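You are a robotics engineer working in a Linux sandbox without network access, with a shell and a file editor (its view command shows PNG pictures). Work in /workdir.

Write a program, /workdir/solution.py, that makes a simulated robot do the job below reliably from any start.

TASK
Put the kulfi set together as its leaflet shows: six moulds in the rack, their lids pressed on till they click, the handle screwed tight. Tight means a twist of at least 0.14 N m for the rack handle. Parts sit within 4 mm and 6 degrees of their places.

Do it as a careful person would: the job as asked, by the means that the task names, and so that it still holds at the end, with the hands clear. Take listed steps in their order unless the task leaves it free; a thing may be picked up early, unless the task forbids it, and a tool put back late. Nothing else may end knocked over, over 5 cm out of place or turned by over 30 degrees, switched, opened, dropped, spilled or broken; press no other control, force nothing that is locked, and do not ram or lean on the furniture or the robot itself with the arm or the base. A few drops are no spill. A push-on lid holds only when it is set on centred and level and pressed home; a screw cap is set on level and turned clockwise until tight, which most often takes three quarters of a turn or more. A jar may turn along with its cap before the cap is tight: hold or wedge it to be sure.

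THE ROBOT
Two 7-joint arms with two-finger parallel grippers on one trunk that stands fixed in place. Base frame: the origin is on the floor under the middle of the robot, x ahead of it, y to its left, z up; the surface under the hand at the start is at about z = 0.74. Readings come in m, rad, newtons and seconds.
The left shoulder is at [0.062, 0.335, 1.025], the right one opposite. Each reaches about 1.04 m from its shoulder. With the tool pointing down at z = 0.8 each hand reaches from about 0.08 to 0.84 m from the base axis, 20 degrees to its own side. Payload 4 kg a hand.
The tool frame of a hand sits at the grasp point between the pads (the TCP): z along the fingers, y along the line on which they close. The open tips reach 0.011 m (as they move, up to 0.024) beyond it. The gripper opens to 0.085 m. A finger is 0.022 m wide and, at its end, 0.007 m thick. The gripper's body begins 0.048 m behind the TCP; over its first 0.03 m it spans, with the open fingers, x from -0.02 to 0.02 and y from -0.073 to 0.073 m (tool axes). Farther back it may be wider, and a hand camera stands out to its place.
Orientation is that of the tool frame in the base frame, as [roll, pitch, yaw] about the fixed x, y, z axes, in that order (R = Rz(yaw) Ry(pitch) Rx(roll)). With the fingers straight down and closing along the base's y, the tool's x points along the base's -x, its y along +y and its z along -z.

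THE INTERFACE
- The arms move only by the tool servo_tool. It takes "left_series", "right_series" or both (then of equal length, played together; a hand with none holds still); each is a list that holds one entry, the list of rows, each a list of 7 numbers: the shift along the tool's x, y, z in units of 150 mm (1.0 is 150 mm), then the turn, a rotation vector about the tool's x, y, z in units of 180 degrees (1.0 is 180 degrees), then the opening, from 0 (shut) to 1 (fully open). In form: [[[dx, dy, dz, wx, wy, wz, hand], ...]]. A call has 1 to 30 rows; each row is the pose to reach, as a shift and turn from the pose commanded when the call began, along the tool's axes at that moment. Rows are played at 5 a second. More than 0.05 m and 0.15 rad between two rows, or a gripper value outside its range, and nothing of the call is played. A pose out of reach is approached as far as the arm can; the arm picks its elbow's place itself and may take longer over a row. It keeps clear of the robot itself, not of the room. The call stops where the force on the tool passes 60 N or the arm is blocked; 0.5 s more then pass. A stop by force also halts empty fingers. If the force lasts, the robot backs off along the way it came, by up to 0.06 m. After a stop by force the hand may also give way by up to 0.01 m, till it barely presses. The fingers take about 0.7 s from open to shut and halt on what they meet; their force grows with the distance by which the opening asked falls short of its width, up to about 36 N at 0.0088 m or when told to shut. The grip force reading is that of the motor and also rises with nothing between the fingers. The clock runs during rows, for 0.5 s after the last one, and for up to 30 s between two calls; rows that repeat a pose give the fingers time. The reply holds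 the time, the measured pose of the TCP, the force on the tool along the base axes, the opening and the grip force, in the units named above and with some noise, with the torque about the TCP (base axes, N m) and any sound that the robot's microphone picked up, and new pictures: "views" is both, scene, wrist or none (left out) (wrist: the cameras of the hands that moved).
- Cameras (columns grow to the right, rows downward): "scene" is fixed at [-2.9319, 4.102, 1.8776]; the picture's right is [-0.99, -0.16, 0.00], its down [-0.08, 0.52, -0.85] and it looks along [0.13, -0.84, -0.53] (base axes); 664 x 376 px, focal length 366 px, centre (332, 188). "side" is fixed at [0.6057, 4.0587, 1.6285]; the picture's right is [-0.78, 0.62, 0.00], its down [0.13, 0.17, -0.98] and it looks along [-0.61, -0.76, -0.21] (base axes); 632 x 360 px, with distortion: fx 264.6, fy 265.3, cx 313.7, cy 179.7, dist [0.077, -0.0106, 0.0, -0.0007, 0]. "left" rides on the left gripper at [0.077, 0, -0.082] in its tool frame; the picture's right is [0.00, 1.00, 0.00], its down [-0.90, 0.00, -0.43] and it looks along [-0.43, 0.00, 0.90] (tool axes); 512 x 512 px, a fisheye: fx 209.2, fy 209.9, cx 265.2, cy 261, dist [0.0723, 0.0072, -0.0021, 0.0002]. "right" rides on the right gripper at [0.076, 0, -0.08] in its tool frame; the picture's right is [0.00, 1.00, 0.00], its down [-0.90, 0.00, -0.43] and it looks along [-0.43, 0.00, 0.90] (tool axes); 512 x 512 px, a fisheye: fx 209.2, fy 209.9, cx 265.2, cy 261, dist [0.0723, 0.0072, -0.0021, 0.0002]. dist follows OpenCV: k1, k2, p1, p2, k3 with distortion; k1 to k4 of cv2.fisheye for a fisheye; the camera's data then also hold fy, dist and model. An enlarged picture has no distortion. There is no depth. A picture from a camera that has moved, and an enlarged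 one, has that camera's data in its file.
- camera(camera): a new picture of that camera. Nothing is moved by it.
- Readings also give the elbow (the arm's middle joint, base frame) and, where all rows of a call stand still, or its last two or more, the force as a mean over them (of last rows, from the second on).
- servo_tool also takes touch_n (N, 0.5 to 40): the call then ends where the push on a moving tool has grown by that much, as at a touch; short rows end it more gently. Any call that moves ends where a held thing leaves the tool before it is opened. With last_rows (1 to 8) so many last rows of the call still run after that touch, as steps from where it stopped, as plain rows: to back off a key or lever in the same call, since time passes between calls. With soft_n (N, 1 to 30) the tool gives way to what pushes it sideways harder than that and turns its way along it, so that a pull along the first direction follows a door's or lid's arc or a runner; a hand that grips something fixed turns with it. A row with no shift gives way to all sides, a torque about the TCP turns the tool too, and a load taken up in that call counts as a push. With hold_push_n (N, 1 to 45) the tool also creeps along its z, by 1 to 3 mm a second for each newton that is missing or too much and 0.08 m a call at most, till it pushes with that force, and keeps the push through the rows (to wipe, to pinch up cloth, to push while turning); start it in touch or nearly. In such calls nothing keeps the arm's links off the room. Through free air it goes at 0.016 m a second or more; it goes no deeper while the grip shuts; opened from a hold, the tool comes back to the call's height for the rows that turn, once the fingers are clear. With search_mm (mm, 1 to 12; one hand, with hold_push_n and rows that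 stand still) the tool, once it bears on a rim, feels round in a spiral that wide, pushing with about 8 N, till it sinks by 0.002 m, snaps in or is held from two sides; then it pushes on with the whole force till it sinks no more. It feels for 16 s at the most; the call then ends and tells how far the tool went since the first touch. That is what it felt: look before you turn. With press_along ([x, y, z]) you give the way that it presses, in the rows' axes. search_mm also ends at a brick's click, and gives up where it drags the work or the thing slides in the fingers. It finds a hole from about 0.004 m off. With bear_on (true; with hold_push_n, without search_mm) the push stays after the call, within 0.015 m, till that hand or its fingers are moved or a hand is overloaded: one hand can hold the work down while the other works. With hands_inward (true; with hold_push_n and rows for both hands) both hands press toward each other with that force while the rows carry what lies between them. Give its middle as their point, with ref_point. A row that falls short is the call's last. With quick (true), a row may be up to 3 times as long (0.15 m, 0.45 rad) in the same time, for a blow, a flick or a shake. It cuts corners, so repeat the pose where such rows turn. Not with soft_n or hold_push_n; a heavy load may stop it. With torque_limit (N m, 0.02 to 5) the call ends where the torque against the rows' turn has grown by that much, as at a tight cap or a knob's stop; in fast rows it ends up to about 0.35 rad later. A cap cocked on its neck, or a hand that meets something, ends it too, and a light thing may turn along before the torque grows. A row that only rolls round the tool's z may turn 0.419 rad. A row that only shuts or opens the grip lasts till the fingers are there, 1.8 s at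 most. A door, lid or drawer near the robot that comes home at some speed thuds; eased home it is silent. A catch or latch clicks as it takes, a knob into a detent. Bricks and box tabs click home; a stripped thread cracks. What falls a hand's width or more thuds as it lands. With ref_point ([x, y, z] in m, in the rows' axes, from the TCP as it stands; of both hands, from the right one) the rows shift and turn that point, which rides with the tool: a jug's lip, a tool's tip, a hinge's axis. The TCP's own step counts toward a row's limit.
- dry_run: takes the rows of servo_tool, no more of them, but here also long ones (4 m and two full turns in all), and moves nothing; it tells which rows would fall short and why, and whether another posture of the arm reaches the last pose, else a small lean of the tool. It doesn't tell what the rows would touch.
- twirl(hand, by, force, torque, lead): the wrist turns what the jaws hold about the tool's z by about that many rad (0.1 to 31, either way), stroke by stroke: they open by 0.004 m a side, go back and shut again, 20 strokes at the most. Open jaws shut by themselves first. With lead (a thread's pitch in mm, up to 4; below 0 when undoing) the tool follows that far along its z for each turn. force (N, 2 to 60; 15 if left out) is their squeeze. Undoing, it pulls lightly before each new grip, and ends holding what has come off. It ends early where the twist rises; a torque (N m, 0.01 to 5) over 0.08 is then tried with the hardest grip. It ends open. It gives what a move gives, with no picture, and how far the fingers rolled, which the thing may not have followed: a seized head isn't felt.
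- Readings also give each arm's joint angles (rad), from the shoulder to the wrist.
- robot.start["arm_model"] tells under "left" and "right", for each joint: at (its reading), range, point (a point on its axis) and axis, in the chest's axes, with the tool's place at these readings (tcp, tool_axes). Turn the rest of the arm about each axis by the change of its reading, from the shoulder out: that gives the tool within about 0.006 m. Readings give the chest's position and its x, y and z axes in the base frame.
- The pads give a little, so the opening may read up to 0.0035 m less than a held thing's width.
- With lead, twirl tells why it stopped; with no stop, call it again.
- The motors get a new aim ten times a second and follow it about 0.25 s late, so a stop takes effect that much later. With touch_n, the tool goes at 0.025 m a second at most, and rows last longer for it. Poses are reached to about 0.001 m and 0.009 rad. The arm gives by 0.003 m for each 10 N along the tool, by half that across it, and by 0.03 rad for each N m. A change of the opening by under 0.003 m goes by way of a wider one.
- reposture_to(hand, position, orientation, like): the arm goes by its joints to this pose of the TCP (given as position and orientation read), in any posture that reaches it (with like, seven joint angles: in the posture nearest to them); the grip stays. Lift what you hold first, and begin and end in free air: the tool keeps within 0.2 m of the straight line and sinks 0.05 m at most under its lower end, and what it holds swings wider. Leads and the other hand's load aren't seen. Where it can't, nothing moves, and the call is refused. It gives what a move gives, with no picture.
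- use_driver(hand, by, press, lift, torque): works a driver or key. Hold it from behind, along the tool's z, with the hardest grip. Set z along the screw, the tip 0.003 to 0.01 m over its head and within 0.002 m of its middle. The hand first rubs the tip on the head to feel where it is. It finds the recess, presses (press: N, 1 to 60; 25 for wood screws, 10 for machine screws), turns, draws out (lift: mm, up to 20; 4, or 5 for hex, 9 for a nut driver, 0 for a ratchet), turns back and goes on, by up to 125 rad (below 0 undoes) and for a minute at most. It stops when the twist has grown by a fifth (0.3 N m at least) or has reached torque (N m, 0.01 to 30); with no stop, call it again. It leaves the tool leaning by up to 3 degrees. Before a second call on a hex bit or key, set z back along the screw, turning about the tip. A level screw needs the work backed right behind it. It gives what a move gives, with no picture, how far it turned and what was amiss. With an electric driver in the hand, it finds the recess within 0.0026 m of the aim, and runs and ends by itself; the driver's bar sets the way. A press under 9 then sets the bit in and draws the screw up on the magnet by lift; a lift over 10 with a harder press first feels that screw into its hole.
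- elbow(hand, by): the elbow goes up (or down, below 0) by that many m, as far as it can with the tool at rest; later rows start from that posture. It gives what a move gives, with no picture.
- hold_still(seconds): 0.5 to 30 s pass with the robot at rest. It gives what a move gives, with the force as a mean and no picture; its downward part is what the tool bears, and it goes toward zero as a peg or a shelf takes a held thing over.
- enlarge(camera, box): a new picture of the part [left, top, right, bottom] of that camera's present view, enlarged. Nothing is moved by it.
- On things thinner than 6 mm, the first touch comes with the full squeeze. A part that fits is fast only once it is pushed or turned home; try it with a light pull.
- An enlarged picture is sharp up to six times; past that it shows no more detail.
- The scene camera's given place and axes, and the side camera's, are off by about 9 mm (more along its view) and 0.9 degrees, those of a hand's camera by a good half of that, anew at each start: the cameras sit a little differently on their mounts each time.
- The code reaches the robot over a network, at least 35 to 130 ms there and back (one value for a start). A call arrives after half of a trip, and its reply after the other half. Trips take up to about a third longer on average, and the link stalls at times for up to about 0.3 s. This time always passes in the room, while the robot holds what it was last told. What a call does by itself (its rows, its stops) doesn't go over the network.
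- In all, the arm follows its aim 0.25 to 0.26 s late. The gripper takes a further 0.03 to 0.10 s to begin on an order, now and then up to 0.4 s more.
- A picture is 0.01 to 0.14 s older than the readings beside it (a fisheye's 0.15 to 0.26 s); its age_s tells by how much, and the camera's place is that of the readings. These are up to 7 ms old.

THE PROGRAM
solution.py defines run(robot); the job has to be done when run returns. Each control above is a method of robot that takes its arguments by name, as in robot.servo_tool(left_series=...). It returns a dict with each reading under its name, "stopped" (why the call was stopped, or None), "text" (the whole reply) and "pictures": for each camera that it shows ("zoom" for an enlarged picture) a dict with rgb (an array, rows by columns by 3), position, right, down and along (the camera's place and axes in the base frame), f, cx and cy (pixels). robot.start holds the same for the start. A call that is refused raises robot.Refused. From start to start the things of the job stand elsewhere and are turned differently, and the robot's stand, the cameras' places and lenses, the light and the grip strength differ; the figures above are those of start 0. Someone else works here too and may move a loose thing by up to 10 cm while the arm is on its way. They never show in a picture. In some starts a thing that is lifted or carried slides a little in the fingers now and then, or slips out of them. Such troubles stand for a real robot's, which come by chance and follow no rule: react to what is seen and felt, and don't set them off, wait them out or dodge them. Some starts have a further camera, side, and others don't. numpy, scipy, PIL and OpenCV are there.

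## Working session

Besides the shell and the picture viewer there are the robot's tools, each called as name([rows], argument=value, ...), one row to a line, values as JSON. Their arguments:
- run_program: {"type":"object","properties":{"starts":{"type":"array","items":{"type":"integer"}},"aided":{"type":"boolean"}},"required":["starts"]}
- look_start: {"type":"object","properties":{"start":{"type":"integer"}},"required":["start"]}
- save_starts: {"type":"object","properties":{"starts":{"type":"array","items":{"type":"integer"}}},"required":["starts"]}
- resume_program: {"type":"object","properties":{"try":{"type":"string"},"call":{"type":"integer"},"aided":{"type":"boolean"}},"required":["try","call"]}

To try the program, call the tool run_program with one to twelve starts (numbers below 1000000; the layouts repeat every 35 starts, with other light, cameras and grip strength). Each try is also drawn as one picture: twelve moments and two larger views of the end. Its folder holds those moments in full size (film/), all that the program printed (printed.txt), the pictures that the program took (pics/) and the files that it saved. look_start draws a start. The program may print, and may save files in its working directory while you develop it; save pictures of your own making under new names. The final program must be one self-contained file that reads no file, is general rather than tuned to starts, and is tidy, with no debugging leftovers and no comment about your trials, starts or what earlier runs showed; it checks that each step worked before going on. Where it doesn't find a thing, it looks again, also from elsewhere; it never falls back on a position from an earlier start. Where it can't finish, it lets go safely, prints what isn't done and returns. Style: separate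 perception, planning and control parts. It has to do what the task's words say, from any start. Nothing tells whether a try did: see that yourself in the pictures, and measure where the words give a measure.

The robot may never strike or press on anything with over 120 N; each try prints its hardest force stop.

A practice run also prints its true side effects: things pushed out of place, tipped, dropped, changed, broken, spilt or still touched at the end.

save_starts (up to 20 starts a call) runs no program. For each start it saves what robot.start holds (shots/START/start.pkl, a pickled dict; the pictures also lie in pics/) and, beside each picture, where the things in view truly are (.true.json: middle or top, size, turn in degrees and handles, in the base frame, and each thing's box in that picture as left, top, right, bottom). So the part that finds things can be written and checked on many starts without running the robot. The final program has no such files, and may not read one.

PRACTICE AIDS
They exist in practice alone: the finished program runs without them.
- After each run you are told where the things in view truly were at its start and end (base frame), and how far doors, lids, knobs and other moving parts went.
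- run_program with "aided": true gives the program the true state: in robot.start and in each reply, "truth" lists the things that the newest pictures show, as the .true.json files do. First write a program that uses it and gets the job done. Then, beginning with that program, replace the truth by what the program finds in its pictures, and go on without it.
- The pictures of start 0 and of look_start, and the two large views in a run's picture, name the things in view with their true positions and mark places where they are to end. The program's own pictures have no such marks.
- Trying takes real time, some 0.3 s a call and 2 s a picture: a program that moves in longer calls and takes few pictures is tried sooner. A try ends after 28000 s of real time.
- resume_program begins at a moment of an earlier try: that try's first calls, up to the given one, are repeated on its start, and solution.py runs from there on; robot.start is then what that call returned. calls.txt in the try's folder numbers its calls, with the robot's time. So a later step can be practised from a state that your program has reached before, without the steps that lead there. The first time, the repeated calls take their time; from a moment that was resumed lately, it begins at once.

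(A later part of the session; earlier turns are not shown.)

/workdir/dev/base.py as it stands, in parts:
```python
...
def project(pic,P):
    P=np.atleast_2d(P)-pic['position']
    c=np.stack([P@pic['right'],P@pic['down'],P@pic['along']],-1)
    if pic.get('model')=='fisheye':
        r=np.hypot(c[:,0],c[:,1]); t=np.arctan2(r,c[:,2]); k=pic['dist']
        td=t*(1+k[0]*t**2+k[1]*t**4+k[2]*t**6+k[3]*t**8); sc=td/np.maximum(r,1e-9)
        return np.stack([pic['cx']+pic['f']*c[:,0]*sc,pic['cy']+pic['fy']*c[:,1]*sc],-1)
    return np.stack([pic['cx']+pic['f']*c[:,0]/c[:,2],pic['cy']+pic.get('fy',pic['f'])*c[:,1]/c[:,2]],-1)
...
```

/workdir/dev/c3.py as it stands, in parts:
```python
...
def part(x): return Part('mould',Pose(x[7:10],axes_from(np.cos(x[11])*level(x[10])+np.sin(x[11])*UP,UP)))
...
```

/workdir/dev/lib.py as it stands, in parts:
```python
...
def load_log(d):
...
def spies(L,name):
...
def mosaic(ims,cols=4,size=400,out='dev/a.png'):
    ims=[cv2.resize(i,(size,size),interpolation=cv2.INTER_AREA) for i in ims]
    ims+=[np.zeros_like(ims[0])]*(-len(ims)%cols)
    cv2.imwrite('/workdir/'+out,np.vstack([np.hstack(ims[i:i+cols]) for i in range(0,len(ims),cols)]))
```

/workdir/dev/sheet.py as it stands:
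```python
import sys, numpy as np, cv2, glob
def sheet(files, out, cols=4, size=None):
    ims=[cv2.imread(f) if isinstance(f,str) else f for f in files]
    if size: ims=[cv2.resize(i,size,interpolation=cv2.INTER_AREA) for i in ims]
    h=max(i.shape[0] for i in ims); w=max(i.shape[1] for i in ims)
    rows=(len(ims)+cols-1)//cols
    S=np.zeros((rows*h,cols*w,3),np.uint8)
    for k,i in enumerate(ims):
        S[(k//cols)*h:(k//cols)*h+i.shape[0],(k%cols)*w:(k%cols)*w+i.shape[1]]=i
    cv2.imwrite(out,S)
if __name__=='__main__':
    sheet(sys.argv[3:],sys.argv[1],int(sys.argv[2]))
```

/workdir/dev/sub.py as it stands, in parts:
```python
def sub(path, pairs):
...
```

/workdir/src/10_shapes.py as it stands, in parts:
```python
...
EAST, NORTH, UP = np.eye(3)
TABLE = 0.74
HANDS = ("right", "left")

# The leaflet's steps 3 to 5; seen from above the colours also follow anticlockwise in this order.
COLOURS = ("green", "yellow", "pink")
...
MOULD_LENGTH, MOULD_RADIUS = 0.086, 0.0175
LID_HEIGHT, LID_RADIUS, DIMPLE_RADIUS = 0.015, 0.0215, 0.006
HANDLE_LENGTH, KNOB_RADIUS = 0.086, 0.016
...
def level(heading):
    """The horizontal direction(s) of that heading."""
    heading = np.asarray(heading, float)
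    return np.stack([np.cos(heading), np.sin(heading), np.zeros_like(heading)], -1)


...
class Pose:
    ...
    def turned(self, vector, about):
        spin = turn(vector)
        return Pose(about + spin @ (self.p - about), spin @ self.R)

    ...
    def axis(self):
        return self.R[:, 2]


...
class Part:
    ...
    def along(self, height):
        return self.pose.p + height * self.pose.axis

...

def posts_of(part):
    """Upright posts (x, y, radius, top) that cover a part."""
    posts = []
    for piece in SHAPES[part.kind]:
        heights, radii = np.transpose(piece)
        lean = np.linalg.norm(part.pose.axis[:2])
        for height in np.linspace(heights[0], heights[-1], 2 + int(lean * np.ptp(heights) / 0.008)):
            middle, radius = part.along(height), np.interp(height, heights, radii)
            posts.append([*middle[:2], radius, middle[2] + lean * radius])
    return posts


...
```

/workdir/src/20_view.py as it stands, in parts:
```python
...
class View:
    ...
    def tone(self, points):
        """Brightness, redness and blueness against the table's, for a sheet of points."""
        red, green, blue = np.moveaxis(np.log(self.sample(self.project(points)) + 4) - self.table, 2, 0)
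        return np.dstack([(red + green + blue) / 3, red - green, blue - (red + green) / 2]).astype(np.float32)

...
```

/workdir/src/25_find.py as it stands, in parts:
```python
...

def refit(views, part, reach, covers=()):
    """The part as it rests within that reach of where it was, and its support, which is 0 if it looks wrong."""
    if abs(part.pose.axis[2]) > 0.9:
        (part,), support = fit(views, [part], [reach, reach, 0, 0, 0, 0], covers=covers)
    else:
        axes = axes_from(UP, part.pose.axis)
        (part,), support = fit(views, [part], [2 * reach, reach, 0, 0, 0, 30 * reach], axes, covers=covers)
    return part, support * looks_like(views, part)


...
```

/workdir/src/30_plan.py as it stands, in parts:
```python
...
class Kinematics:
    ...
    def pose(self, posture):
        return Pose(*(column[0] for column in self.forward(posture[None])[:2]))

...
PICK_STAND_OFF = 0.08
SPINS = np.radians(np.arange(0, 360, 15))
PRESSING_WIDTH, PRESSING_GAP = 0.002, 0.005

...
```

```bash
cd /workdir && cat src/50_job.py; cat dev/wrap.py
```

```text
PARKED = {"right": np.array([0, -0.15, 0, 1.9, 0, 1.3, 0]), "left": np.array([0.3, -0.15, 0, 1.9, 0, 1.3, 0])}
SURVEY_SPOTS = {"right": [(0.44, -0.36), (0.76, -0.36), (0.76, -0.12)],
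                "left": [(0.44, -0.12), (0.42, 0.12), (0.74, 0.12)]}


class Robot:
    """The two arms and what they know of the scene: getting about and looking."""

    def __init__(self, robot):
        self.arms = [Arm(robot, hand) for hand in HANDS]
        self.scene = Scene()
        self.calibrated = set()
        self.setbacks = 0       # mishaps in the present step; the more there were, the more the plans are varied
        self.alarmed = False    # whether a thing near the hand's way was found moved since the last grip
        self.random = np.random.default_rng(0)

    # ------------------------------------------------------------ getting about

    def other(self, arm):
        return self.arms[1 - self.arms.index(arm)]

    def whim(self):
        return 0.5 * min(self.setbacks, 4) * self.random.random()

    def planner(self, arm, width=None, load=None, without=None, alone=True):
        """A planner for the arm; alone, it takes the other arm to be parked."""
        other = self.other(arm)
        balls = other.kinematics.envelope(PARKED[other.hand] if alone else other.posture, other.width)
        return Planner(arm.kinematics, arm.posture, Space(self.scene, balls, without),
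                       arm.width if width is None else width, load or arm.load, self.whim)

    def rise(self, arm):
        """Lifts the hand above all things, and lets go of what it isn't meant to carry."""
        if arm.load is None and arm.opening == 0:
            arm.set_fingers(arm.width + 0.009)
        above = self.planner(arm).raised(arm.tool)
        if above.p[2] > arm.tool.p[2] + 0.01:
            arm.glide(above)

    def travel(self, arm, posture):
        self.rise(arm)
        route = self.planner(arm, alone=False).route(posture, self.random)
        if route is None:
            raise Mishap(f"the {arm.hand} arm has no free way")
        for leg in route:
            arm.swing(leg)

    def park(self, arm):
        if np.abs(arm.posture - PARKED[arm.hand]).max() > 0.1:
            self.travel(arm, PARKED[arm.hand])

    def go(self, arm, approach, alone=True):
        """Brings the arm to the approach's lookout; alone, with the other arm out of its way."""
        if approach is None:
            raise Mishap(f"the {arm.hand} arm can't get where it is needed")
        if alone:
            self.park(self.other(arm))
        self.travel(arm, approach.posture)
        arm.call("hold_still", seconds=0.5)

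    def descend(self, arm, planner, approach, offset):
        """Brings the tool to that offset from the approach's goal, provided that the way on to the goal is free."""
        above = approach.goal.shifted(offset)
        if not planner.can_follow(arm.posture, [approach.hover, above, approach.goal]):
            raise Mishap(f"the way down isn't free for the {arm.hand} hand")
        if arm.tool.angle_to(approach.hover) > 0.1:
            arm.glide(approach.hover)
        arm.reach(above)

    def ascend(self, arm, approach):
        """Takes the tool up, first the way that leads between the fingers, and back to the approach's lookout."""
        arm.glide(arm.tool.shifted(0.035 * upward(arm.tool.R[:, 1])))
        arm.glide(approach.hover)
        if arm.tool.angle_to(approach.lookout) > 0.1:
            arm.glide(approach.lookout)

    # ------------------------------------------------------------ looking

    def overview(self):
        """Whole pictures from above all parts of the table; after a mishap, from other places."""
        views, stray = [], 0.04 * (self.setbacks > 0)
        for arm in sorted(self.arms, key=lambda arm: -np.abs(arm.posture - PARKED[arm.hand]).max()):
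            for spot in SURVEY_SPOTS[arm.hand] + self.random.uniform(-stray, stray, (3, 2)):
                approach = self.planner(arm).best(viewpoints(np.array([*spot, TABLE]), 0.31, slant_cost=8))
                if approach:
                    self.go(arm, approach)
                    views.append(arm.look())
        return views

    def locate_rack(self, views):
        rack = find_rack(views, self.scene.rack or Rack(standing("rack", 0, 0, np.pi / 2)))
        self.scene.rack = rack or self.scene.rack
        return rack is not None

    def calibrate(self):
        """Measures how each hand's camera sits on its mount, from several views of the bare rack."""
        views = [arm.first_view for arm in self.arms]
        self.scene.wall = self.scene.wall or find_wall(views)
        if (self.setbacks or not self.locate_rack(views)) and not self.locate_rack(self.overview()):
            raise Mishap("the rack isn't to be seen")
        for arm in [arm for arm in self.arms if arm not in self.calibrated]:
            middle, views = self.scene.rack.plate.along(PLATE_HEIGHT), []
            for approach in varied_approaches(self.planner(arm), middle, 4):
                self.go(arm, approach)
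                views.append(arm.look(middle, 0.115))
            mount, plate, support = calibrate(views, self.scene.rack.plate)
            print("   mount", arm.hand, mount * 1000, plate.pose.p, support)  # dev
            if support < 0.5:
                raise Mishap(f"the {arm.hand} camera's views of the rack don't agree")
            arm.mount, self.scene.rack = mount, Rack(plate)
            self.calibrated.add(arm)

    def survey(self):
        """Finds all things anew."""
        scene, views = self.scene, self.overview()
        scene.wall = find_wall(views) or scene.wall or NEAREST_WALL
        scene.leaflet = find_leaflet(views) or scene.leaflet
        if not self.locate_rack(views):
            raise Mishap("the rack isn't to be seen")
        if self.setbacks:
            self.inspect_rack()
        scene.loose = find_loose(views, scene, [arm.load for arm in self.arms if arm.load])
        scene.clutter = find_clutter(views, scene)
        print("   survey", scene.wall, scene.rack.plate.pose.p, [(p.name, p.middle.round(3).tolist()) for p in scene.loose], len(scene.clutter))  # dev

    def inspect_rack(self):
        """Looks down on the rack with an empty hand to see what it holds."""
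        arm = min(self.arms, key=lambda arm: (arm.load is not None, -np.abs(arm.posture - PARKED[arm.hand]).max()))
        self.rise(arm)
        arm.set_fingers(1)
        self.go(arm, self.planner(arm).best(viewpoints(self.scene.rack.plate.along(LID_SEAT), 0.25, slant_cost=8)))
        view = self.measure_rack(arm)
        self.scene.rack = read_rack(view, self.scene.rack)

    def check_surroundings(self, arm, spot):
        """Makes sure that no thing of the set near the spot has been moved since the survey."""
        moved = None if self.alarmed else first_moved(arm.look(), self.scene, spot)
        if moved:
            self.alarmed = True
            raise Mishap(f"the {moved.name} is no longer where it was")

    def measure_rack(self, arm):
        view = arm.look(self.scene.rack.plate.along(0.07), 0.11)
        rack, support = refit_rack([view], self.scene.rack, 0.004)
        print("   rack", round(support, 2), ((rack.plate.pose.p - self.scene.rack.plate.pose.p) * 1000).round(1), np.degrees(rack.plate.pose.angle_to(self.scene.rack.plate.pose)).round(1))  # dev
        if support < SEEN:
            raise Mishap("the rack is no longer where it was")
        self.scene.rack = rack
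        return view

    def measure_seat(self, arm, kind, hole):
        """The mould or lid in a hole, or the handle on its stud, as it really sits."""
        top = self.scene.rack.seat("handle" if hole is None else "mould", hole).along(MOULD_LENGTH)
        view = arm.look(top, 0.05 if hole is None else 0.035)
        part, support = refit_seat(view, self.scene.rack, kind, hole)
        print("   seat", kind, hole, round(support, 2), ((part.along(0.08 if kind == "mould" else 0) - self.scene.rack.seat(kind, hole).along(0.08 if kind == "mould" else 0)) * 1000).round(1))  # dev
        if support < SEEN:
            raise Mishap(f"no {kind} is to be seen in its place")
        return part

    def measure_load(self, arm):
        arm.load = refit_load(arm.look(arm.held().middle, 0.03 if arm.load.kind == "lid" else 0.05))


FREE_TWIST, TIGHT, TWIST = 0.08, 0.15, 0.23    # in N m: the most a free thread needs; what will do; what is aimed at
PATIENCE = 8    # so many mishaps in one step end the job


class Job(Robot):
    """The steps of the leaflet."""

    def __init__(self, robot):
        super().__init__(robot)
        self.clicked = set()    # the holes whose lids have been pressed home
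        self.placings = 0       # how often it was tried to place the present load
        self.twists = [0.0]     # what was felt as the handle was turned

    # ------------------------------------------------------------ fetching

    def plan_place(self, arm, load):
        grasp = GRASPS[load.kind]
        return self.planner(arm, grasp.ajar, load).best(place_goals(load, places_for(self.scene.rack, load)), grasp.stand_off)

    def plan_pick(self, name):
        """The arm, the part of that name and the approach that serve best; a grip that also does for placing is best."""
        parts, options = [part for part in self.scene.loose if part.name == name], []
        for arm in self.arms if parts else []:
            grasp = GRASPS[parts[0].kind]
            places = {slant: self.plan_place(arm, load_at(parts[0], slant)) for slant in grasp.slants}
            costs = {slant: grasp.slants[slant] + (min(place.cost, 4) if place else 5) for slant, place in places.items()}
            for part in parts:
                planner = self.planner(arm, grasp.opening(), without=part)
                options.append((arm, part, planner.best(pick_goals(part, costs), PICK_STAND_OFF)))
        options = [option for option in options if option[2]]
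        if not options:
            raise Mishap(f"no {name} is within reach" if parts else f"no {name} is to be seen")
        return min(options, key=lambda option: option[2].cost + self.whim())

    def pick(self, arm, part, approach):
        slant, closing = approach.choice
        print(f"{arm.hand} picks {part.name} at", part.middle.round(3), "slant", slant, "tilt", np.degrees(np.arcsin(closing[2])).round(), "cost", round(approach.cost, 2))  # dev
        self.rise(arm)
        arm.set_fingers(GRASPS[part.kind].opening(closing))
        self.go(arm, approach)
        self.check_surroundings(arm, part.middle)
        covers = [other for other in self.scene.parts() if other is not part]
        seen, support = refit([arm.look(part.middle, 0.06)], part, 0.008, covers)
        print("   part", round(support, 2), ((seen.middle - part.middle) * 1000).round(1))  # dev
        if support < SEEN:
            raise Mishap(f"the {part.name} is no longer where it was")
        closing = seen.pose.R @ part.pose.R.T @ closing
        goal, _ = grip_on(seen, slant, closing)
        self.descend(arm, self.planner(arm, without=part), replace(approach, goal=goal), 0.035 * upward(closing))
        arm.reach(goal)
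        arm.grip(part)
        self.scene.loose.remove(part)
        arm.load, self.placings, self.alarmed = seen.moved(goal.inverse()), 0, False
        self.ascend(arm, approach)
        self.measure_load(arm)

    def put_down(self, arm):
        """Lays the load on a free spot, from where it can be gripped in a better way."""
        planner = self.planner(arm, GRASPS[arm.load.kind].ajar)
        goals = place_goals(arm.load, resting_places(planner.space, arm.load))
        approach = planner.best(((tool.shifted(0.003 * UP), cost + 8 * abs(tool.R[2, 1]) - tool.axis[2], choice)
                                 for tool, cost, choice in goals if tool.axis[2] < -0.6), PICK_STAND_OFF)
        self.go(arm, approach)
        print("   put down at", approach.goal.p.round(3), round(approach.cost, 2))  # dev
        self.check_surroundings(arm, approach.goal.p)
        self.descend(arm, planner, approach, 0.02 * UP)
        arm.press(approach.goal.shifted(-0.004 * UP), 1.5)
        self.scene.loose.append(arm.load.moved(approach.goal.shifted(-0.003 * UP)))
        arm.release()
        self.ascend(arm, approach)

    # ------------------------------------------------------------ putting together

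    def add(self, name):
        """Puts a part of that name into its place, or gets one step nearer to that."""
        arm = next((arm for arm in self.arms if arm.load), None)
        if arm is None:
            arm, part, approach = self.plan_pick(name)
            self.pick(arm, part, approach)
        self.placings += 1
        approach = arm.load.name == name and self.placings <= 3 and self.plan_place(arm, arm.load)
        if approach:
            self.place(arm, approach)
        else:
            self.put_down(arm)

    def place(self, arm, approach):
        """Tries to set the load into its place on the rack. If it doesn't go in, it stays in the hand."""
        kind, hole = arm.load.kind, approach.choice
        goal = self.line_up(arm, approach)
        if not {"mould": self.sink_mould, "lid": self.press_lid, "handle": self.find_stud}[kind](arm, goal, hole):
            print(f"The {arm.load.name} didn't go into its place.")
            return self.ascend(arm, approach)
        rack = self.scene.rack
        self.scene.rack = replace(rack, turned=0.0) if kind == "handle" else rack.filled(hole, kind)
        arm.release()
        self.ascend(arm, approach)
        self.measure_seat(arm, kind, hole)

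    def line_up(self, arm, approach):
        """Brings the load just over its place on the rack, and returns the tool's goal."""
        kind, hole = arm.load.kind, approach.choice
        self.go(arm, approach)
        self.measure_rack(arm)
        place = self.scene.rack.seat(kind, hole)
        if kind == "lid":
            mouth = self.measure_seat(arm, "mould", hole).along(LID_SEAT - MOULD_SEAT)
            place = place.moved(Pose((mouth - place.pose.p) * [1, 1, 0]))
        self.measure_load(arm)
        goal = corrected(approach.goal, arm.load, place)
        self.descend(arm, self.planner(arm), replace(approach, goal=goal), (0.065 if kind == "mould" else 0.02) * UP)
        return goal

    def sink_mould(self, arm, goal, _):
        arm.glide(goal.shifted(0.014 * UP), touch_n=4)
        if arm.tool.p[2] < goal.p[2] + 0.017:
            arm.press(goal.shifted(-0.002 * UP), 2.5)
        print("   in", ((arm.tool.p - goal.p) * 1000).round(1), arm.force)  # dev
        return arm.tool.p[2] < goal.p[2] + 0.004

    def press_lid(self, arm, goal, hole):
        arm.reach(goal.shifted(0.012 * UP))
        if any(arm.press(goal.shifted(-0.004 * UP), force) for force in (12, 8)):
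            self.clicked.add(hole)
        print("   press", hole in self.clicked, ((arm.tool.p - goal.p) * 1000).round(1), arm.force)  # dev
        return hole in self.clicked or (arm.force[2] > 3 and arm.tool.p[2] < goal.p[2] + 0.004)

    def find_stud(self, arm, goal, _):
        goal = goal.shifted(globals().get("OFFSET", 0))  # dev
        arm.reach(goal.shifted(0.008 * UP))
        arm.press(goal.shifted(-0.003 * UP), 3)
        print("   stud", ((arm.tool.p - goal.p) * 1000).round(1), arm.force)  # dev
        if 0.002 < arm.tool.p[2] - goal.p[2] < 0.007:
            arm.bear_down(3, search_mm=4)
            print("   search", ((arm.tool.p - goal.p) * 1000).round(1), arm.force)  # dev
        return arm.tool.p[2] < goal.p[2] + 0.002

    def poise(self, arm, goals):
        """Brings the shut fingertips near the best of these goals on the rack. Returns the approach, ending in touch."""
        self.rise(arm)
        arm.set_fingers(PRESSING_WIDTH)
        approach = self.planner(arm).best(goals, 0.06)
        self.go(arm, approach)
        before = self.scene.rack.plate.pose
        self.measure_rack(arm)
        approach = replace(approach, goal=self.scene.rack.plate.pose @ before.inverse() @ approach.goal)
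        self.descend(arm, self.planner(arm), approach, 0.01 * UP)
        return replace(approach, goal=approach.goal.shifted(-PRESSING_GAP * UP))

    def press_home(self, hole):
        """Presses a lid that hasn't clicked with the fingertips; one that was home already sits low and stays silent."""
        lid = self.scene.rack.seat("lid", hole)
        arm = min((arm for arm in self.arms if arm.load is None),
                  key=lambda arm: np.linalg.norm(lid.middle - arm.kinematics.shoulder) + 0.3 * self.whim())
        approach = self.poise(arm, press_goals(lid))
        clicked = arm.press(approach.goal.shifted(-0.01 * UP), 25)
        height = arm.tool.p[2] - approach.goal.p[2]
        print("   press home", hole, clicked, round(height * 1000, 1), arm.force)  # dev
        arm.glide(approach.hover)
        if not clicked and abs(height) > 0.002:
            raise Mishap(f"the {lid.name} doesn't click")
        self.clicked.add(hole)

    def hold_rack(self, arm):
        """Bears down on the rack's plate, so that it can't turn. Returns the approach taken."""
        approach = self.poise(arm, holding_goals(self.scene.rack))
        arm.press(approach.goal.shifted(-0.005 * UP), 3)
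        arm.bear_down(12, bear_on=True)
        print("   hold", arm.hand, ((arm.tool.p - approach.goal.p) * 1000).round(1), arm.force, arm.tool.axis, arm.posture.round(1))  # dev
        if arm.force[2] < 6 or abs(arm.tool.p[2] - approach.goal.p[2]) > 0.006:
            raise Mishap(f"the {arm.hand} hand doesn't bear on the rack")
        return approach

    def screw(self):
        """Screws the handle tight with one hand while the other holds the rack down."""
        arm, holder = self.arms[::-1 if self.setbacks % 3 == 2 else 1]
        hold = self.hold_rack(holder)
        self.rise(arm)
        arm.set_fingers(GRASPS["handle"].ajar)
        handle = self.scene.rack.handle
        approach = plan_stroke(self.planner(arm, without=handle, alone=False), handle)
        self.go(arm, approach, alone=False)
        slant, closing, sweep = approach.choice
        print("   stroke", approach.choice, arm.posture.round(1))  # dev
        self.measure_rack(arm)
        approach = replace(approach, goal=grip_on(self.scene.rack.handle, slant, closing)[0])
        self.descend(arm, self.planner(arm, without=self.scene.rack.handle, alone=False), approach, 0.03 * UP)
        self.twists = [0.0]
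        for _ in range(int(1.5 * THREAD_ANGLE / sweep)):
            start, _ = grip_on(self.scene.rack.handle, slant, closing)
            arm.reach(start)
            angle = self.stroke(arm, sweep)
            if self.turned_enough():
                break
            arm.play([screwed(start, self.scene.rack.handle, back) for back in spaced(angle, 0, 0.13)])
        self.ascend(arm, approach)
        self.ascend(holder, hold)
        if max(self.twists) < TIGHT:
            raise Mishap("the handle doesn't get tight")
        if self.scene.rack.turned < 0.6 * THREAD_ANGLE:
            self.twists = [0.0]
            raise Mishap("the handle binds before it is down")

    def turned_enough(self):
        """Whether the twist has reached its aim, or has stayed short of it for so long that the fingers must be slipping."""
        return max(self.twists) >= TWIST or sum(twist > FREE_TWIST for twist in self.twists) >= 20

    def stroke(self, arm, sweep):
        """Grips the handle, turns it by up to the sweep and lets go. Returns the angle.

        It goes slowly near the thread's end, and once the thread resists it feels the twist after each small step.
        """
        rack = self.scene.rack
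        arm.grip(rack.handle)
        start, angle, doubts = arm.tool, 0.0, 0
        while angle < sweep - 0.05 and not self.turned_enough():
            if doubts or self.twists[-1] > FREE_TWIST:
                arm.play([screwed(start, rack.handle, angle + more) for more in (0.02, 0.04, 0.04)])
                angle, doubts = angle + 0.04, max(0, doubts - 1)
            else:
                free = THREAD_ANGLE - 3.5 - rack.turned
                steps = spaced(angle, min(sweep, free), 0.13) if free > angle + 0.3 else spaced(angle, sweep, 0.03)[:30]
                stopped = arm.play([screwed(start, rack.handle, step) for step in steps], torque_limit=FREE_TWIST)["stopped"]
                angle, doubts = (arm.tool.angle_to(start), 3) if stopped else (steps[-1], 0)
            self.twists.append(arm.twist_about(rack.handle))
            print("   turn", round(angle, 2), round(arm.tool.angle_to(start), 2), "left", round(THREAD_ANGLE - rack.turned - angle, 2), doubts, "twist", round(self.twists[-1], 3), arm.force) if doubts or self.twists[-1] > 0.06 else 0  # dev
        self.scene.rack = replace(rack, turned=rack.turned + angle)
        arm.set_fingers(GRASPS["handle"].ajar)
        return angle

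    # ------------------------------------------------------------ the whole

    def left_to_do(self):
        """The steps that aren't done yet, in the leaflet's order, as (words, action)."""
        rack = self.scene.rack or Rack(None)
        self.clicked &= {hole for hole, content in enumerate(rack.holes) if content == "lid"}
        steps = [("put a mould in", partial(self.add, "mould"))] * rack.holes.count("")
        for hole in sorted(set(range(6)) - self.clicked, key=lambda hole: (hole % 3, rack.holes[hole] != "lid")):
            name = f"{COLOURS[hole % 3]} lid"
            if rack.holes[hole] == "lid":
                steps.append((f"press a {name} home", partial(self.press_home, hole)))
            else:
                steps.append((f"put a {name} on", partial(self.add, name)))
        steps += [("put the handle on", partial(self.add, "handle"))] * (rack.handle is None)
        return steps + [("screw the handle tight", self.screw)] * (rack.handle is None or max(self.twists) < TIGHT)

    def work(self):
        """Takes stock and then does what is left to do."""
        for arm in self.arms:
            self.rise(arm)
        if len(self.calibrated) < len(self.arms):
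            self.calibrate()
        self.survey()
        while steps := self.left_to_do():
            steps[0][1]()
            if len(self.left_to_do()) < len(steps):
                self.setbacks = 0

    def leave(self):
        """Puts down what is still held and takes the hands away."""
        for arm in self.arms:
            with suppress(Mishap):
                self.rise(arm)
        for arm in self.arms:
            with suppress(Mishap):
                if arm.load:
                    self.put_down(arm)
                self.park(arm)


def run(robot):
    job, mishaps = Job(robot), 0
    while job.left_to_do() and job.setbacks < PATIENCE and mishaps < 5 * PATIENCE:
        try:
            job.work()
        except Mishap as mishap:
            print(f"Looking again, since {mishap}.")
            job.setbacks, mishaps = job.setbacks + 1, mishaps + 1
    job.leave()
    undone = [words for words, _ in job.left_to_do()]
    print(f"Not done: {'; '.join(undone)}." if undone else f"Done; the handle was tightened with {max(job.twists):.2f} N m.")


# ---- development only
_run = run
def run(robot):
    import pickle, time
    np.set_printoptions(precision=4, suppress=True, linewidth=170)
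    log = []
    def pack(r):
        r = dict(r)
        if r.get('pictures'):
            r['pictures'] = {k: dict(p, rgb=cv2.imencode('.png', p['rgb'])[1].tobytes()) for k, p in r['pictures'].items() if k not in ('scene', 'side')}
        return r
    class Proxy:
        start, Refused = robot.start, robot.Refused
        def __getattr__(self, name):
            def call(**a):
                try: r = getattr(robot, name)(**a)
                except robot.Refused as e:
                    log.append((name, a, str(e))); raise
                pics = r.get('pictures') or {}
                pic = pics.get('zoom') or pics.get(a.get('camera')); keep.append(pic)
                log.append((name, a, pack(r), id(pic))); return r
            return call
    def spy(name):
        f = globals()[name]
        def plain(x):
            if isinstance(x, View): return ('view', next(i for i in range(len(log) - 1, -1, -1) if log[i][3:] == (id(x.picture),)) if x.picture.get('rgb') is not None and any(l[3:] == (id(x.picture),) for l in log) else 0, x.mount, x.table, plain(x.load), x.tool.p, x.tool.R, x.width)
            if isinstance(x, Part): return ('part', x.kind, x.pose.p, x.pose.R, x.colour)
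            if isinstance(x, Rack): return ('rack', plain(x.plate), x.holes, x.turned)
            if isinstance(x, Scene): return ('scene', x.wall, x.leaflet and (x.leaflet.p, x.leaflet.R), plain(x.rack), plain(x.loose), x.clutter)
            if isinstance(x, (list, tuple)): return [plain(y) for y in x]
            return x
        def g(*a):
            before = plain(a); r = f(*a); log.append(('spy', name, (before, plain(r)))); return r
        globals()[name] = g
    keep = []
    for name in ('refit', 'refit_load', 'refit_rack', 'refit_seat', 'find_rack', 'find_loose', 'calibrate'): spy(name)
    log.append(('start', {}, pack(robot.start)))
    t0 = time.time(); c0 = time.process_time()
    try: _run(Proxy())
    finally:
        pickle.dump(log, open('log.pkl', 'wb')); print('real %.0f s, cpu %.0f s' % (time.time() - t0, time.process_time() - c0))
```

```bash
cd /workdir && ls dev runs | head -150 | tr '\n' ' '; echo; cat dev/lib.py; echo ----; cat dev/sub.py; echo ----; cat dev/d6.py; echo ----; cat dev/e5.py; echo ----; cat dev/f1.py
```

```text
dev: a.png b.png base.py c1.py c2.py c3.py d1.py d2.py d3.py d4.py d5.py d6.py d7.py d8.py d9.py e1.py e2.py e3.py e4.py e5.py ed.py f1.py f2.py f3.py f4.py fake.py h1.py k1.py kin.py lib.py o1.py o_a.txt o_b.txt p1.py s1.py s2.py sheet.py sub.py t1.py t2.py v1.py v10.py v2.py v3.py v4.py v5.py v6.py v7.py v8.py v9.py vis0.py wrap.py  runs: 003_start0 004_start0 004_start1 004_start4 004_start8 005_start2 006_start2 007_start2 008_start2 009_start2 010_start2 011_start2 012_start0 012_start1 012_start10 012_start12 012_start19 012_start3 012_start7 012_start8 013_start1 013_start10 013_start4 013_start7 014_start1 014_start10 014_start4 014_start7 015_start10 016_start1 016_start19 016_start4 016_start7 017_start11 017_start15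 017_start2 017_start8 
import glob,pickle,sys,json,time,os
import numpy as np
np.set_printoptions(precision=4,suppress=True,linewidth=170)
sys.path.insert(0,'/workdir/dev')
from sheet import sheet
for _f in sorted(glob.glob('/workdir/src/*.py')):
    exec(compile(open(_f).read(),_f,'exec'))
def mkview(r,hand,mount=np.zeros(6),key=None):
    pics=r['pictures']; pic=pics[key] if key else pics.get('zoom') or pics[hand]
    return View(pic,np.asarray(mount),Pose(np.array(r[hand+'_position']),Rotation.from_euler('xyz',r[hand+'_orientation']).as_matrix()),r[hand+'_grip_width'])
def draw(v,P,col=(0,0,255),im=None,k=1,text=None):
    if im is None: im=cv2.resize(v.picture['rgb'][...,::-1],None,fx=k,fy=k,interpolation=cv2.INTER_CUBIC).copy()
    for u in (v.project(P)+.5)*k-.5:
        if np.all(np.abs(u)<5000): cv2.circle(im,(int(u[0]*16),int(u[1]*16)),12,col,-1,cv2.LINE_AA,4)
    if text: cv2.putText(im,text,(4,16),0,0.55,(0,255,255),1,cv2.LINE_AA)
    return im
def truth_of(s):
    T={}
    for f in glob.glob(f'/workdir/shots/{s}/pics/*.true.json'):
        for t in json.load(open(f))['things']: T[(t['name'],tuple(t['centre']))]=t
    return list(T.values())
def start_views(s):
    st=pickle.load(open(f'/workdir/shots/{s}/start.pkl','rb')); return [mkview(st,h) for h in HANDS]
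def load_log(d):
    import glob
    d=d if os.path.isdir(d) else glob.glob(f'/workdir/runs/{d}')[0]
    L=pickle.load(open(d+'/log.pkl','rb'))
    L=[l[:3] for l in L]; last={}
    for n,a,r in L:
        if isinstance(r,dict):
            for k,v in last.items(): r.setdefault(k,v)
            last={k:v for k,v in r.items() if k.startswith(('left_','right_'))}
    for n,a,r in L:
        if isinstance(r,dict):
            for p in (r.get('pictures') or {}).values(): p['rgb']=cv2.imdecode(np.frombuffer(p['rgb'],np.uint8),1)
    return L
def load_survey(d):
    V,M,w=pickle.load(open(glob.glob(f'/workdir/runs/{d}')[0]+'/survey.pkl','rb'))
    L=load_log(d); hands=[a['camera'] for n,a,r in L if n=='camera'][-len(V):]
    return [View(p,M[HANDS.index(h)],Pose(tp,tR),wd) for (p,tp,tR,wd),h in zip(V,hands)],w
def spies(L,name):
    def back(x):
        if isinstance(x,tuple) and x and isinstance(x[0],str):
            if x[0]=='view':
                n,a,r=L[x[1]]; pics=r['pictures']; pic=pics.get('zoom') or pics[a.get('camera') or min(HANDS,key=lambda h:np.linalg.norm(np.array(r[h+'_position'])-x[5]))]
                v=View(pic,x[2],Pose(x[5],x[6]),x[7],x[3],back(x[4])); v.index=x[1]; return v
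            if x[0]=='part': return Part(x[1],Pose(x[2],x[3]),x[4])
            if x[0]=='rack': return Rack(back(x[1]),x[2],0.0 if isinstance(x[3],tuple) else x[3])
            if x[0]=='scene': return Scene(x[1],x[2] and Pose(*x[2]),back(x[3]),back(x[4]),x[5])
        if isinstance(x,list): return [back(y) for y in x]
        return x
    return [(back(r[0]),back(r[1])) for n,a,r in L if n=='spy' and a==name]
def mosaic(ims,cols=4,size=400,out='dev/a.png'):
    ims=[cv2.resize(i,(size,size),interpolation=cv2.INTER_AREA) for i in ims]
    ims+=[np.zeros_like(ims[0])]*(-len(ims)%cols)
    cv2.imwrite('/workdir/'+out,np.vstack([np.hstack(ims[i:i+cols]) for i in range(0,len(ims),cols)]))
----
def sub(path, pairs):
    s=open(path).read()
    for a,b in pairs:
        if isinstance(a,tuple):
            i=s.index(a[0]); j=s.index(a[1],i) if a[1] else len(s); s=s[:i]+b+s[j:]
        else:
            assert a in s,a
            s=s.replace(a,b)
    open(path,'w').write(s)
----
from lib import *
def last_survey(d):
    L=load_log(d); a,r=spies(L,'find_loose')[-1]; T={}
    for n,_,x in L[a[0][0].index:]:
        if isinstance(x,dict):
            for t in x.get('truth',[]): T[(t['name'],tuple(np.round(t['centre'],2)))]=t
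    return a,r,list(T.values())
if __name__=='__main__':
  ims=[]
  for s in (2,8,11,15):
    (views,scene,_),found,T=last_survey(f'017_start{s}')
    up=0
    for t in T:
        lid='lid' in t['name']
        if t['tilt']>150 or (lid and up<1 and t['tilt']<5):
            up+=t['tilt']<5
            c=np.array(t['centre']); print(s,t['name'],c,t['tilt'])
            for v in steepest(views,c,2):
                u=v.project(c); im=cv2.getRectSubPix(v.picture['rgb'],(70,70),tuple(map(float,u)))[...,::-1]
                im=cv2.resize(im,(200,200),interpolation=cv2.INTER_CUBIC).copy(); cv2.putText(im,f"{s} {t['tilt']}",(3,14),0,.5,(0,255,255)); ims.append(im)
  mosaic(ims,8,180)
----

def run(robot):
    job = Job(robot); job.calibrate(); job.survey()
    rnd = np.random.default_rng(int(robot.start['left_position'][0] * 1e4))
    def truth(arm, kind, near):
        r = arm.call('camera', camera=arm.hand)
        T = [t for t in r.get('truth', []) if ('lid' in t['name']) == (kind == 'lid') and (kind in t['name'])]
        T.sort(key=lambda t: np.linalg.norm(np.array(t['centre'][:2]) - near[:2]))
        return [(t['centre'], t['tilt']) for t in T[:1]]
    todo = sorted([p for p in job.scene.loose if p.kind == 'lid'], key=lambda p: np.linalg.norm(p.middle[:2] - [0.5, -0.1]))
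    todo += [p for p in job.scene.loose if p.kind == 'mould'][:3]
    for k, part in enumerate(todo):
        try:
            flip = k < 2
            arm = job.arms[int(part.middle[1] > -0.1)]
            slants = {45: 0} if flip else {0: 0, 10: 0, 20: 0} if part.kind == 'lid' else {64: 0, 72: 0}
            ap = job.planner(arm, GRASPS[part.kind].opening(), without=part).best(pick_goals(part, slants), PICK_STAND_OFF)
            if ap is None: continue
            job.pick(arm, part, ap)
            spot = np.array([*part.middle[:2], rnd.uniform(0.90, 0.98)])
            if flip: goals = [(Pose(spot * [1, 1, 0] + 0.9 * UP, leaning(h, np.radians(72), np.pi)), 0, None) for h in SPINS]
            elif part.kind == 'lid': goals = [(Pose(spot, turn(rnd.normal(0, 0.15, 3)) @ arm.tool.R), 0, None)]
            else: goals = [(Pose(spot, leaning(h, np.radians(rnd.uniform(0, 70)))), 0, None) for h in SPINS]
            a2 = job.planner(arm).best(goals)
            job.go(arm, a2); arm.glide(a2.hover)
            tilt = np.degrees(np.arccos(arm.held().pose.axis[2])); at = arm.held().middle
            arm.load = None; arm.opening = (arm.width + 0.004) / 0.085
            r = arm.play([arm.tool.shifted(np.array([-0.012 * i, 0, 0])) for i in range(1, 6)])
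            arm.set_fingers(1); arm.glide(peering(arm.tool))
            print('DROP', part.name, at.round(3), 'tilt', tilt.round(), r.get('heard'), truth(arm, part.kind, at))
            job.scene.loose.append(part)
        except Mishap as m: print('mishap', m); arm.load = None
    job.survey()
    for arm in job.arms: job.park(arm)
----
"""offline dry run of the planning with perfect perception"""
from fake import *
import lib
def true_scene(n):
    T=truth_of(n); sc=Scene()
    V=start_views(n); sc.wall=find_wall(V)
    seen=set()
    for t in T:
        c=t['centre']; nm=t['name']
        if nm=='kulfi rack': sc.rack=Rack(standing('rack',c[0],c[1],np.pi/2+wrap(6*np.radians(t['yaw'])-3*np.pi)/6))
        elif nm=='kulfi mould':
            sc.loose.append(lying('mould',c[0],c[1],np.radians(t['yaw']-90)))
        elif nm.endswith('mould lid'): sc.loose.append(standing('lid',c[0],c[1],colour=nm.split()[0]))
        elif 'handle' in nm and 'rack' in nm: sc.loose.append(standing('handle',c[0],c[1]))
        elif nm=='kulfi leaflet': sc.leaflet=Pose(np.array([*c[:2],TABLE]),turn(np.radians(t['yaw']+90)*UP))@Pose(np.array([-0.098,0,0]))
    if sc.leaflet is None: sc.leaflet=Pose(np.array([max([0.8,sc.rack.plate.pose.p[0]+0.15]+[p.middle[0]+(0.075 if p.kind=='mould' else 0.05) for p in sc.loose if abs(p.middle[1]+0.15)<0.24]),-0.15,TABLE]))
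    if 'handle' in missing(sc,[]): sc.loose.append(standing('handle',0.4,0.2))
    return sc
class Dry(Job):
    def check_surroundings(s,*a): pass
    def measure_rack(s,*a): pass
    def measure_load(s,*a): pass
    def measure_seat(s,arm,kind,hole): return s.scene.rack.seat(kind,hole)
    def calibrate(s): pass
    def survey(s): pass
lib.refit=lambda views,part,reach,covers=(): (part,1.0)
_grip=Arm.grip
def grip(s,part): s.robot.thing=GRASPS[part.kind].width; _grip(s,part)
Arm.grip=grip
_glide=Arm.glide
def glide(s,goal,**k):
    if k.get('touch_n') in (12,3,2.5): goal=goal.shifted(0.004*UP)
    r=_glide(s,goal,**k); r['heard']='snap'; return r
Arm.glide=glide
Arm.twist_about=lambda s,part: 0.25*bool(J.scene.rack.turned>36)
_play=Arm.play
def play(s,poses,**k):
    r=_play(s,poses,**k); s.force=np.array([0,0,12.]); return r
Arm.play=play
if __name__=='__main__':
  for n in map(int,sys.argv[1:]):
    R=Fake(n); J=j=Dry(R); j.scene=true_scene(n); t=time.time()
    print('== start',n,j.scene.rack.plate.pose.p,missing(j.scene,[]))
    try: j.work()
    except Mishap as m: print('MISHAP',m)
    print('sim %.0f s, calls %d, cpu %.0f'%(R.t,R.n,time.time()-t))
```

```bash
cd /workdir && cat > dev/ed.py <<'EOF'
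from sub import sub
sub('src/10_shapes.py', [
('LID_HEIGHT, LID_RADIUS, DIMPLE_RADIUS = 0.015, 0.0215, 0.006', 'LID_HEIGHT, LID_RADIUS = 0.015, 0.0215'),
('''def posts_of(part):''', '''def upturned(part):
    return replace(part, pose=part.pose.turned(np.pi * part.pose.R[:, 0], part.middle))


def posts_of(part):'''),
('''HANDS = ("right", "left")
''', '''HANDS = ("right", "left")
SPINS = np.radians(np.arange(0, 360, 15))
'''),
])
sub('src/30_plan.py', [('SPINS = np.radians(np.arange(0, 360, 15))\n', '')])
sub('src/25_find.py', [
('''def refit(views, part, reach, covers=()):''', '''def hollowness(view, lid):
    """How much a flat lid looks as if its open side were up: its wall then shades one side of a ring inside the rim."""
    rings = lid.middle + LID_HEIGHT / 2 * UP + np.arange(0.002, 0.018, 0.001)[:, None, None] * level(SPINS)
    spread = np.ptp(view.tone(rings)[..., 0], axis=1)
    return np.median(spread[9:]) - np.median(spread[:7])


def refit(views, part, reach, covers=()):'''),
])
EOF
cd dev && python ed.py 2>/dev/null; cd .. && PYTHONPATH=dev python dev/ed.py; grep -n "def upturned" src/*.py
cat > dev/g1.py <<'EOF'
from lib import *
from d6 import last_survey
for d in ['016_start1','016_start4','016_start7','016_start19','017_start2','017_start8','017_start11','017_start15','014_start1','014_start4','014_start7','014_start10']:
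    L=load_log(d); close=[]; far=[]
    for (views,part,*_),(res,sup) in spies(L,'refit'):
        if res.kind=='lid' and res.pose.axis[2]>0.9 and sup>0.55:
            if 'dist' not in views[0].picture: close.append(hollowness(views[0],res))
            else: far.append([hollowness(v,res) for v in views])
    print(d,'close',np.round(sorted(close),2),'far',[tuple(np.round(f,2).tolist()) for f in sorted(far,key=max)[-5:]])
EOF
cd dev && python g1.py
```

```text
src/10_shapes.py:138:def upturned(part):
016_start1 close [0.07 0.08 0.11 0.13 0.17 0.2 ] far [(0.07000000029802322, 0.11999999731779099), (0.07000000029802322, 0.11999999731779099), (0.11999999731779099, 0.009999999776482582), (0.11999999731779099, 0.009999999776482582), (0.12999999523162842, -0.019999999552965164)]
016_start4 close [0.06 0.08 0.11 0.17 0.28 0.3 ] far [(0.07999999821186066, -0.05000000074505806), (0.09000000357627869, -0.09000000357627869), (0.10000000149011612, -0.019999999552965164), (0.10000000149011612, -0.07999999821186066), (0.7699999809265137, 0.5799999833106995)]
016_start7 close [0.11 0.12 0.17 0.2  0.21 0.23 0.28] far [(0.03999999910593033, -0.009999999776482582), (0.05999999865889549, -0.029999999329447746), (0.07000000029802322, -0.10000000149011612), (0.14000000059604645, -0.05999999865889549), (0.1899999976158142, -0.10999999940395355)]
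016_start19 close [0.04 0.07 0.13 0.19 0.22 0.23 0.24] far [(0.09000000357627869, -0.07000000029802322), (0.10000000149011612, -0.029999999329447746), (0.10000000149011612, -0.029999999329447746), (0.12999999523162842, -0.10999999940395355), (0.14000000059604645, 0.009999999776482582)]
017_start2 close [0.03 0.05 0.09 0.1  0.19] far [(0.10999999940395355, -0.03999999910593033), (0.11999999731779099, -0.05000000074505806), (0.11999999731779099, -0.03999999910593033), (0.14000000059604645,), (0.7300000190734863, 1.090000033378601)]
017_start8 close [0.08 0.14 0.15 0.39] far [(0.019999999552965164, -0.0), (0.029999999329447746, -0.009999999776482582), (0.029999999329447746, -0.17000000178813934), (0.6299999952316284, 0.23000000417232513), (0.3199999928474426, 1.0399999618530273)]
017_start11 close [0.03 0.11 0.17 0.19 0.32 0.32] far [(0.07000000029802322,), (0.07000000029802322, -0.09000000357627869), (0.09000000357627869, -0.10000000149011612), (0.17000000178813934, -0.14000000059604645), (0.4399999976158142, 0.28999999165534973)]
017_start15 close [0.07 0.08 0.08 0.13 0.23 0.34] far [(0.05000000074505806, -0.05999999865889549), (0.07000000029802322, -0.05999999865889549), (0.5099999904632568,), (0.5799999833106995, 0.3499999940395355), (0.1599999964237213, 0.8899999856948853)]
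014_start1 close [] far [(0.10999999940395355, -0.05000000074505806), (0.11999999731779099, -0.05999999865889549), (0.12999999523162842, -0.07999999821186066), (0.12999999523162842, -0.07999999821186066), (0.1599999964237213, -0.029999999329447746)]Traceback (most recent call last):
  File "/workdir/dev/g1.py", line 4, in <module>
    L=load_log(d); close=[]; far=[]
  File "/workdir/dev/lib.py", line 27, in load_log
    L=pickle.load(open(d+'/log.pkl','rb'))
                  ~~~~^^^^^^^^^^^^^^^^^^^
FileNotFoundError: [Errno 2] No such file or directory: '/workdir/runs/014_start4/log.pkl'
```

```bash
cd /workdir && grep -c "def upturned\|def hollowness" src/10_shapes.py src/25_find.py; ls -t dev/*.py | head -5; cat dev/d8.py; echo ---; cat dev/d9.py
cat > dev/g2.py <<'EOF'
from lib import *
ims=[]
for d in ['016_start4','016_start7','017_start8','017_start15']:
    L=load_log(d)
    for (views,part,*_),(res,sup) in spies(L,'refit'):
        if res.kind=='lid' and res.pose.axis[2]>0.9 and sup>0.55 and 'dist' not in views[0].picture:
            v=views[0]; u=v.project(res.along(LID_HEIGHT)); s=int(v.picture['f']*0.06/np.linalg.norm(v.eye-res.middle))
            im=cv2.resize(cv2.getRectSubPix(v.picture['rgb'],(s,s),tuple(map(float,u)))[...,::-1],(200,200)).copy()
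            cv2.putText(im,f"{hollowness(v,res):.2f}",(3,14),0,.5,(0,255,255)); ims.append(im)
mosaic(ims[:24],8,170)
EOF
cd dev && python g2.py
```

```text
src/10_shapes.py:1
src/25_find.py:1
dev/g1.py
dev/ed.py
dev/d9.py
dev/d7.py
dev/d8.py
from d6 import *
def headstand(kind,x,y):
    return Part(kind,Pose(np.array([x,y,TABLE+MOULD_LENGTH]),turn(np.pi*EAST)))
for s in (2,8):
    (views,scene,_),found,T=last_survey(f'017_start{s}')
    c=np.array([t for t in T if t['tilt']>150 and 'lid' not in t['name']][0]['centre'])
    area=work_area(scene)
    for h,r in ((0.085,0.006),(0.002,0.0175),(0.013,0.0175)):
        sc=match_circle(TopView(views,h),r)*area
        P=peaks(sc,0.02,200,0.014); k=[i for i,p in enumerate(P) if np.linalg.norm(GRID[p]-c[:2])<0.007]
        print(s,h,k,[round(sc[P[i]],2) for i in k])
    p=headstand('mould',*c[:2]+0.003); seen=steepest(views,p.middle,3)
    print(refit(seen[:2],p,0.006)[1],fit(seen[:2],[p],[.006,.006,0,0,0,0])[1],tones_in(seen,p)[0].round(2),stands_alone(TopView(views,0.013),p))
---
from lib import *
N={}
for s in range(20):
    for t in truth_of(s):
        if not any(k in t['name'] for k in ('kulfi','lid','rack handle')) or 'mould lid' not in t['name'] and 'lid' in t['name']:
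            c=t['centre']
            if abs(c[0])<1.5 and abs(c[1])<1.3: N.setdefault(t['name'],[]).append([*c,*t['size']])
for k,v in N.items(): print(k,len(v),np.min(v,0).round(2),np.max(v,0).round(2))
ims=[start_views(s)[1].picture['rgb'][...,::-1] for s in (0,8,15)]
mosaic(ims,3,480)
```

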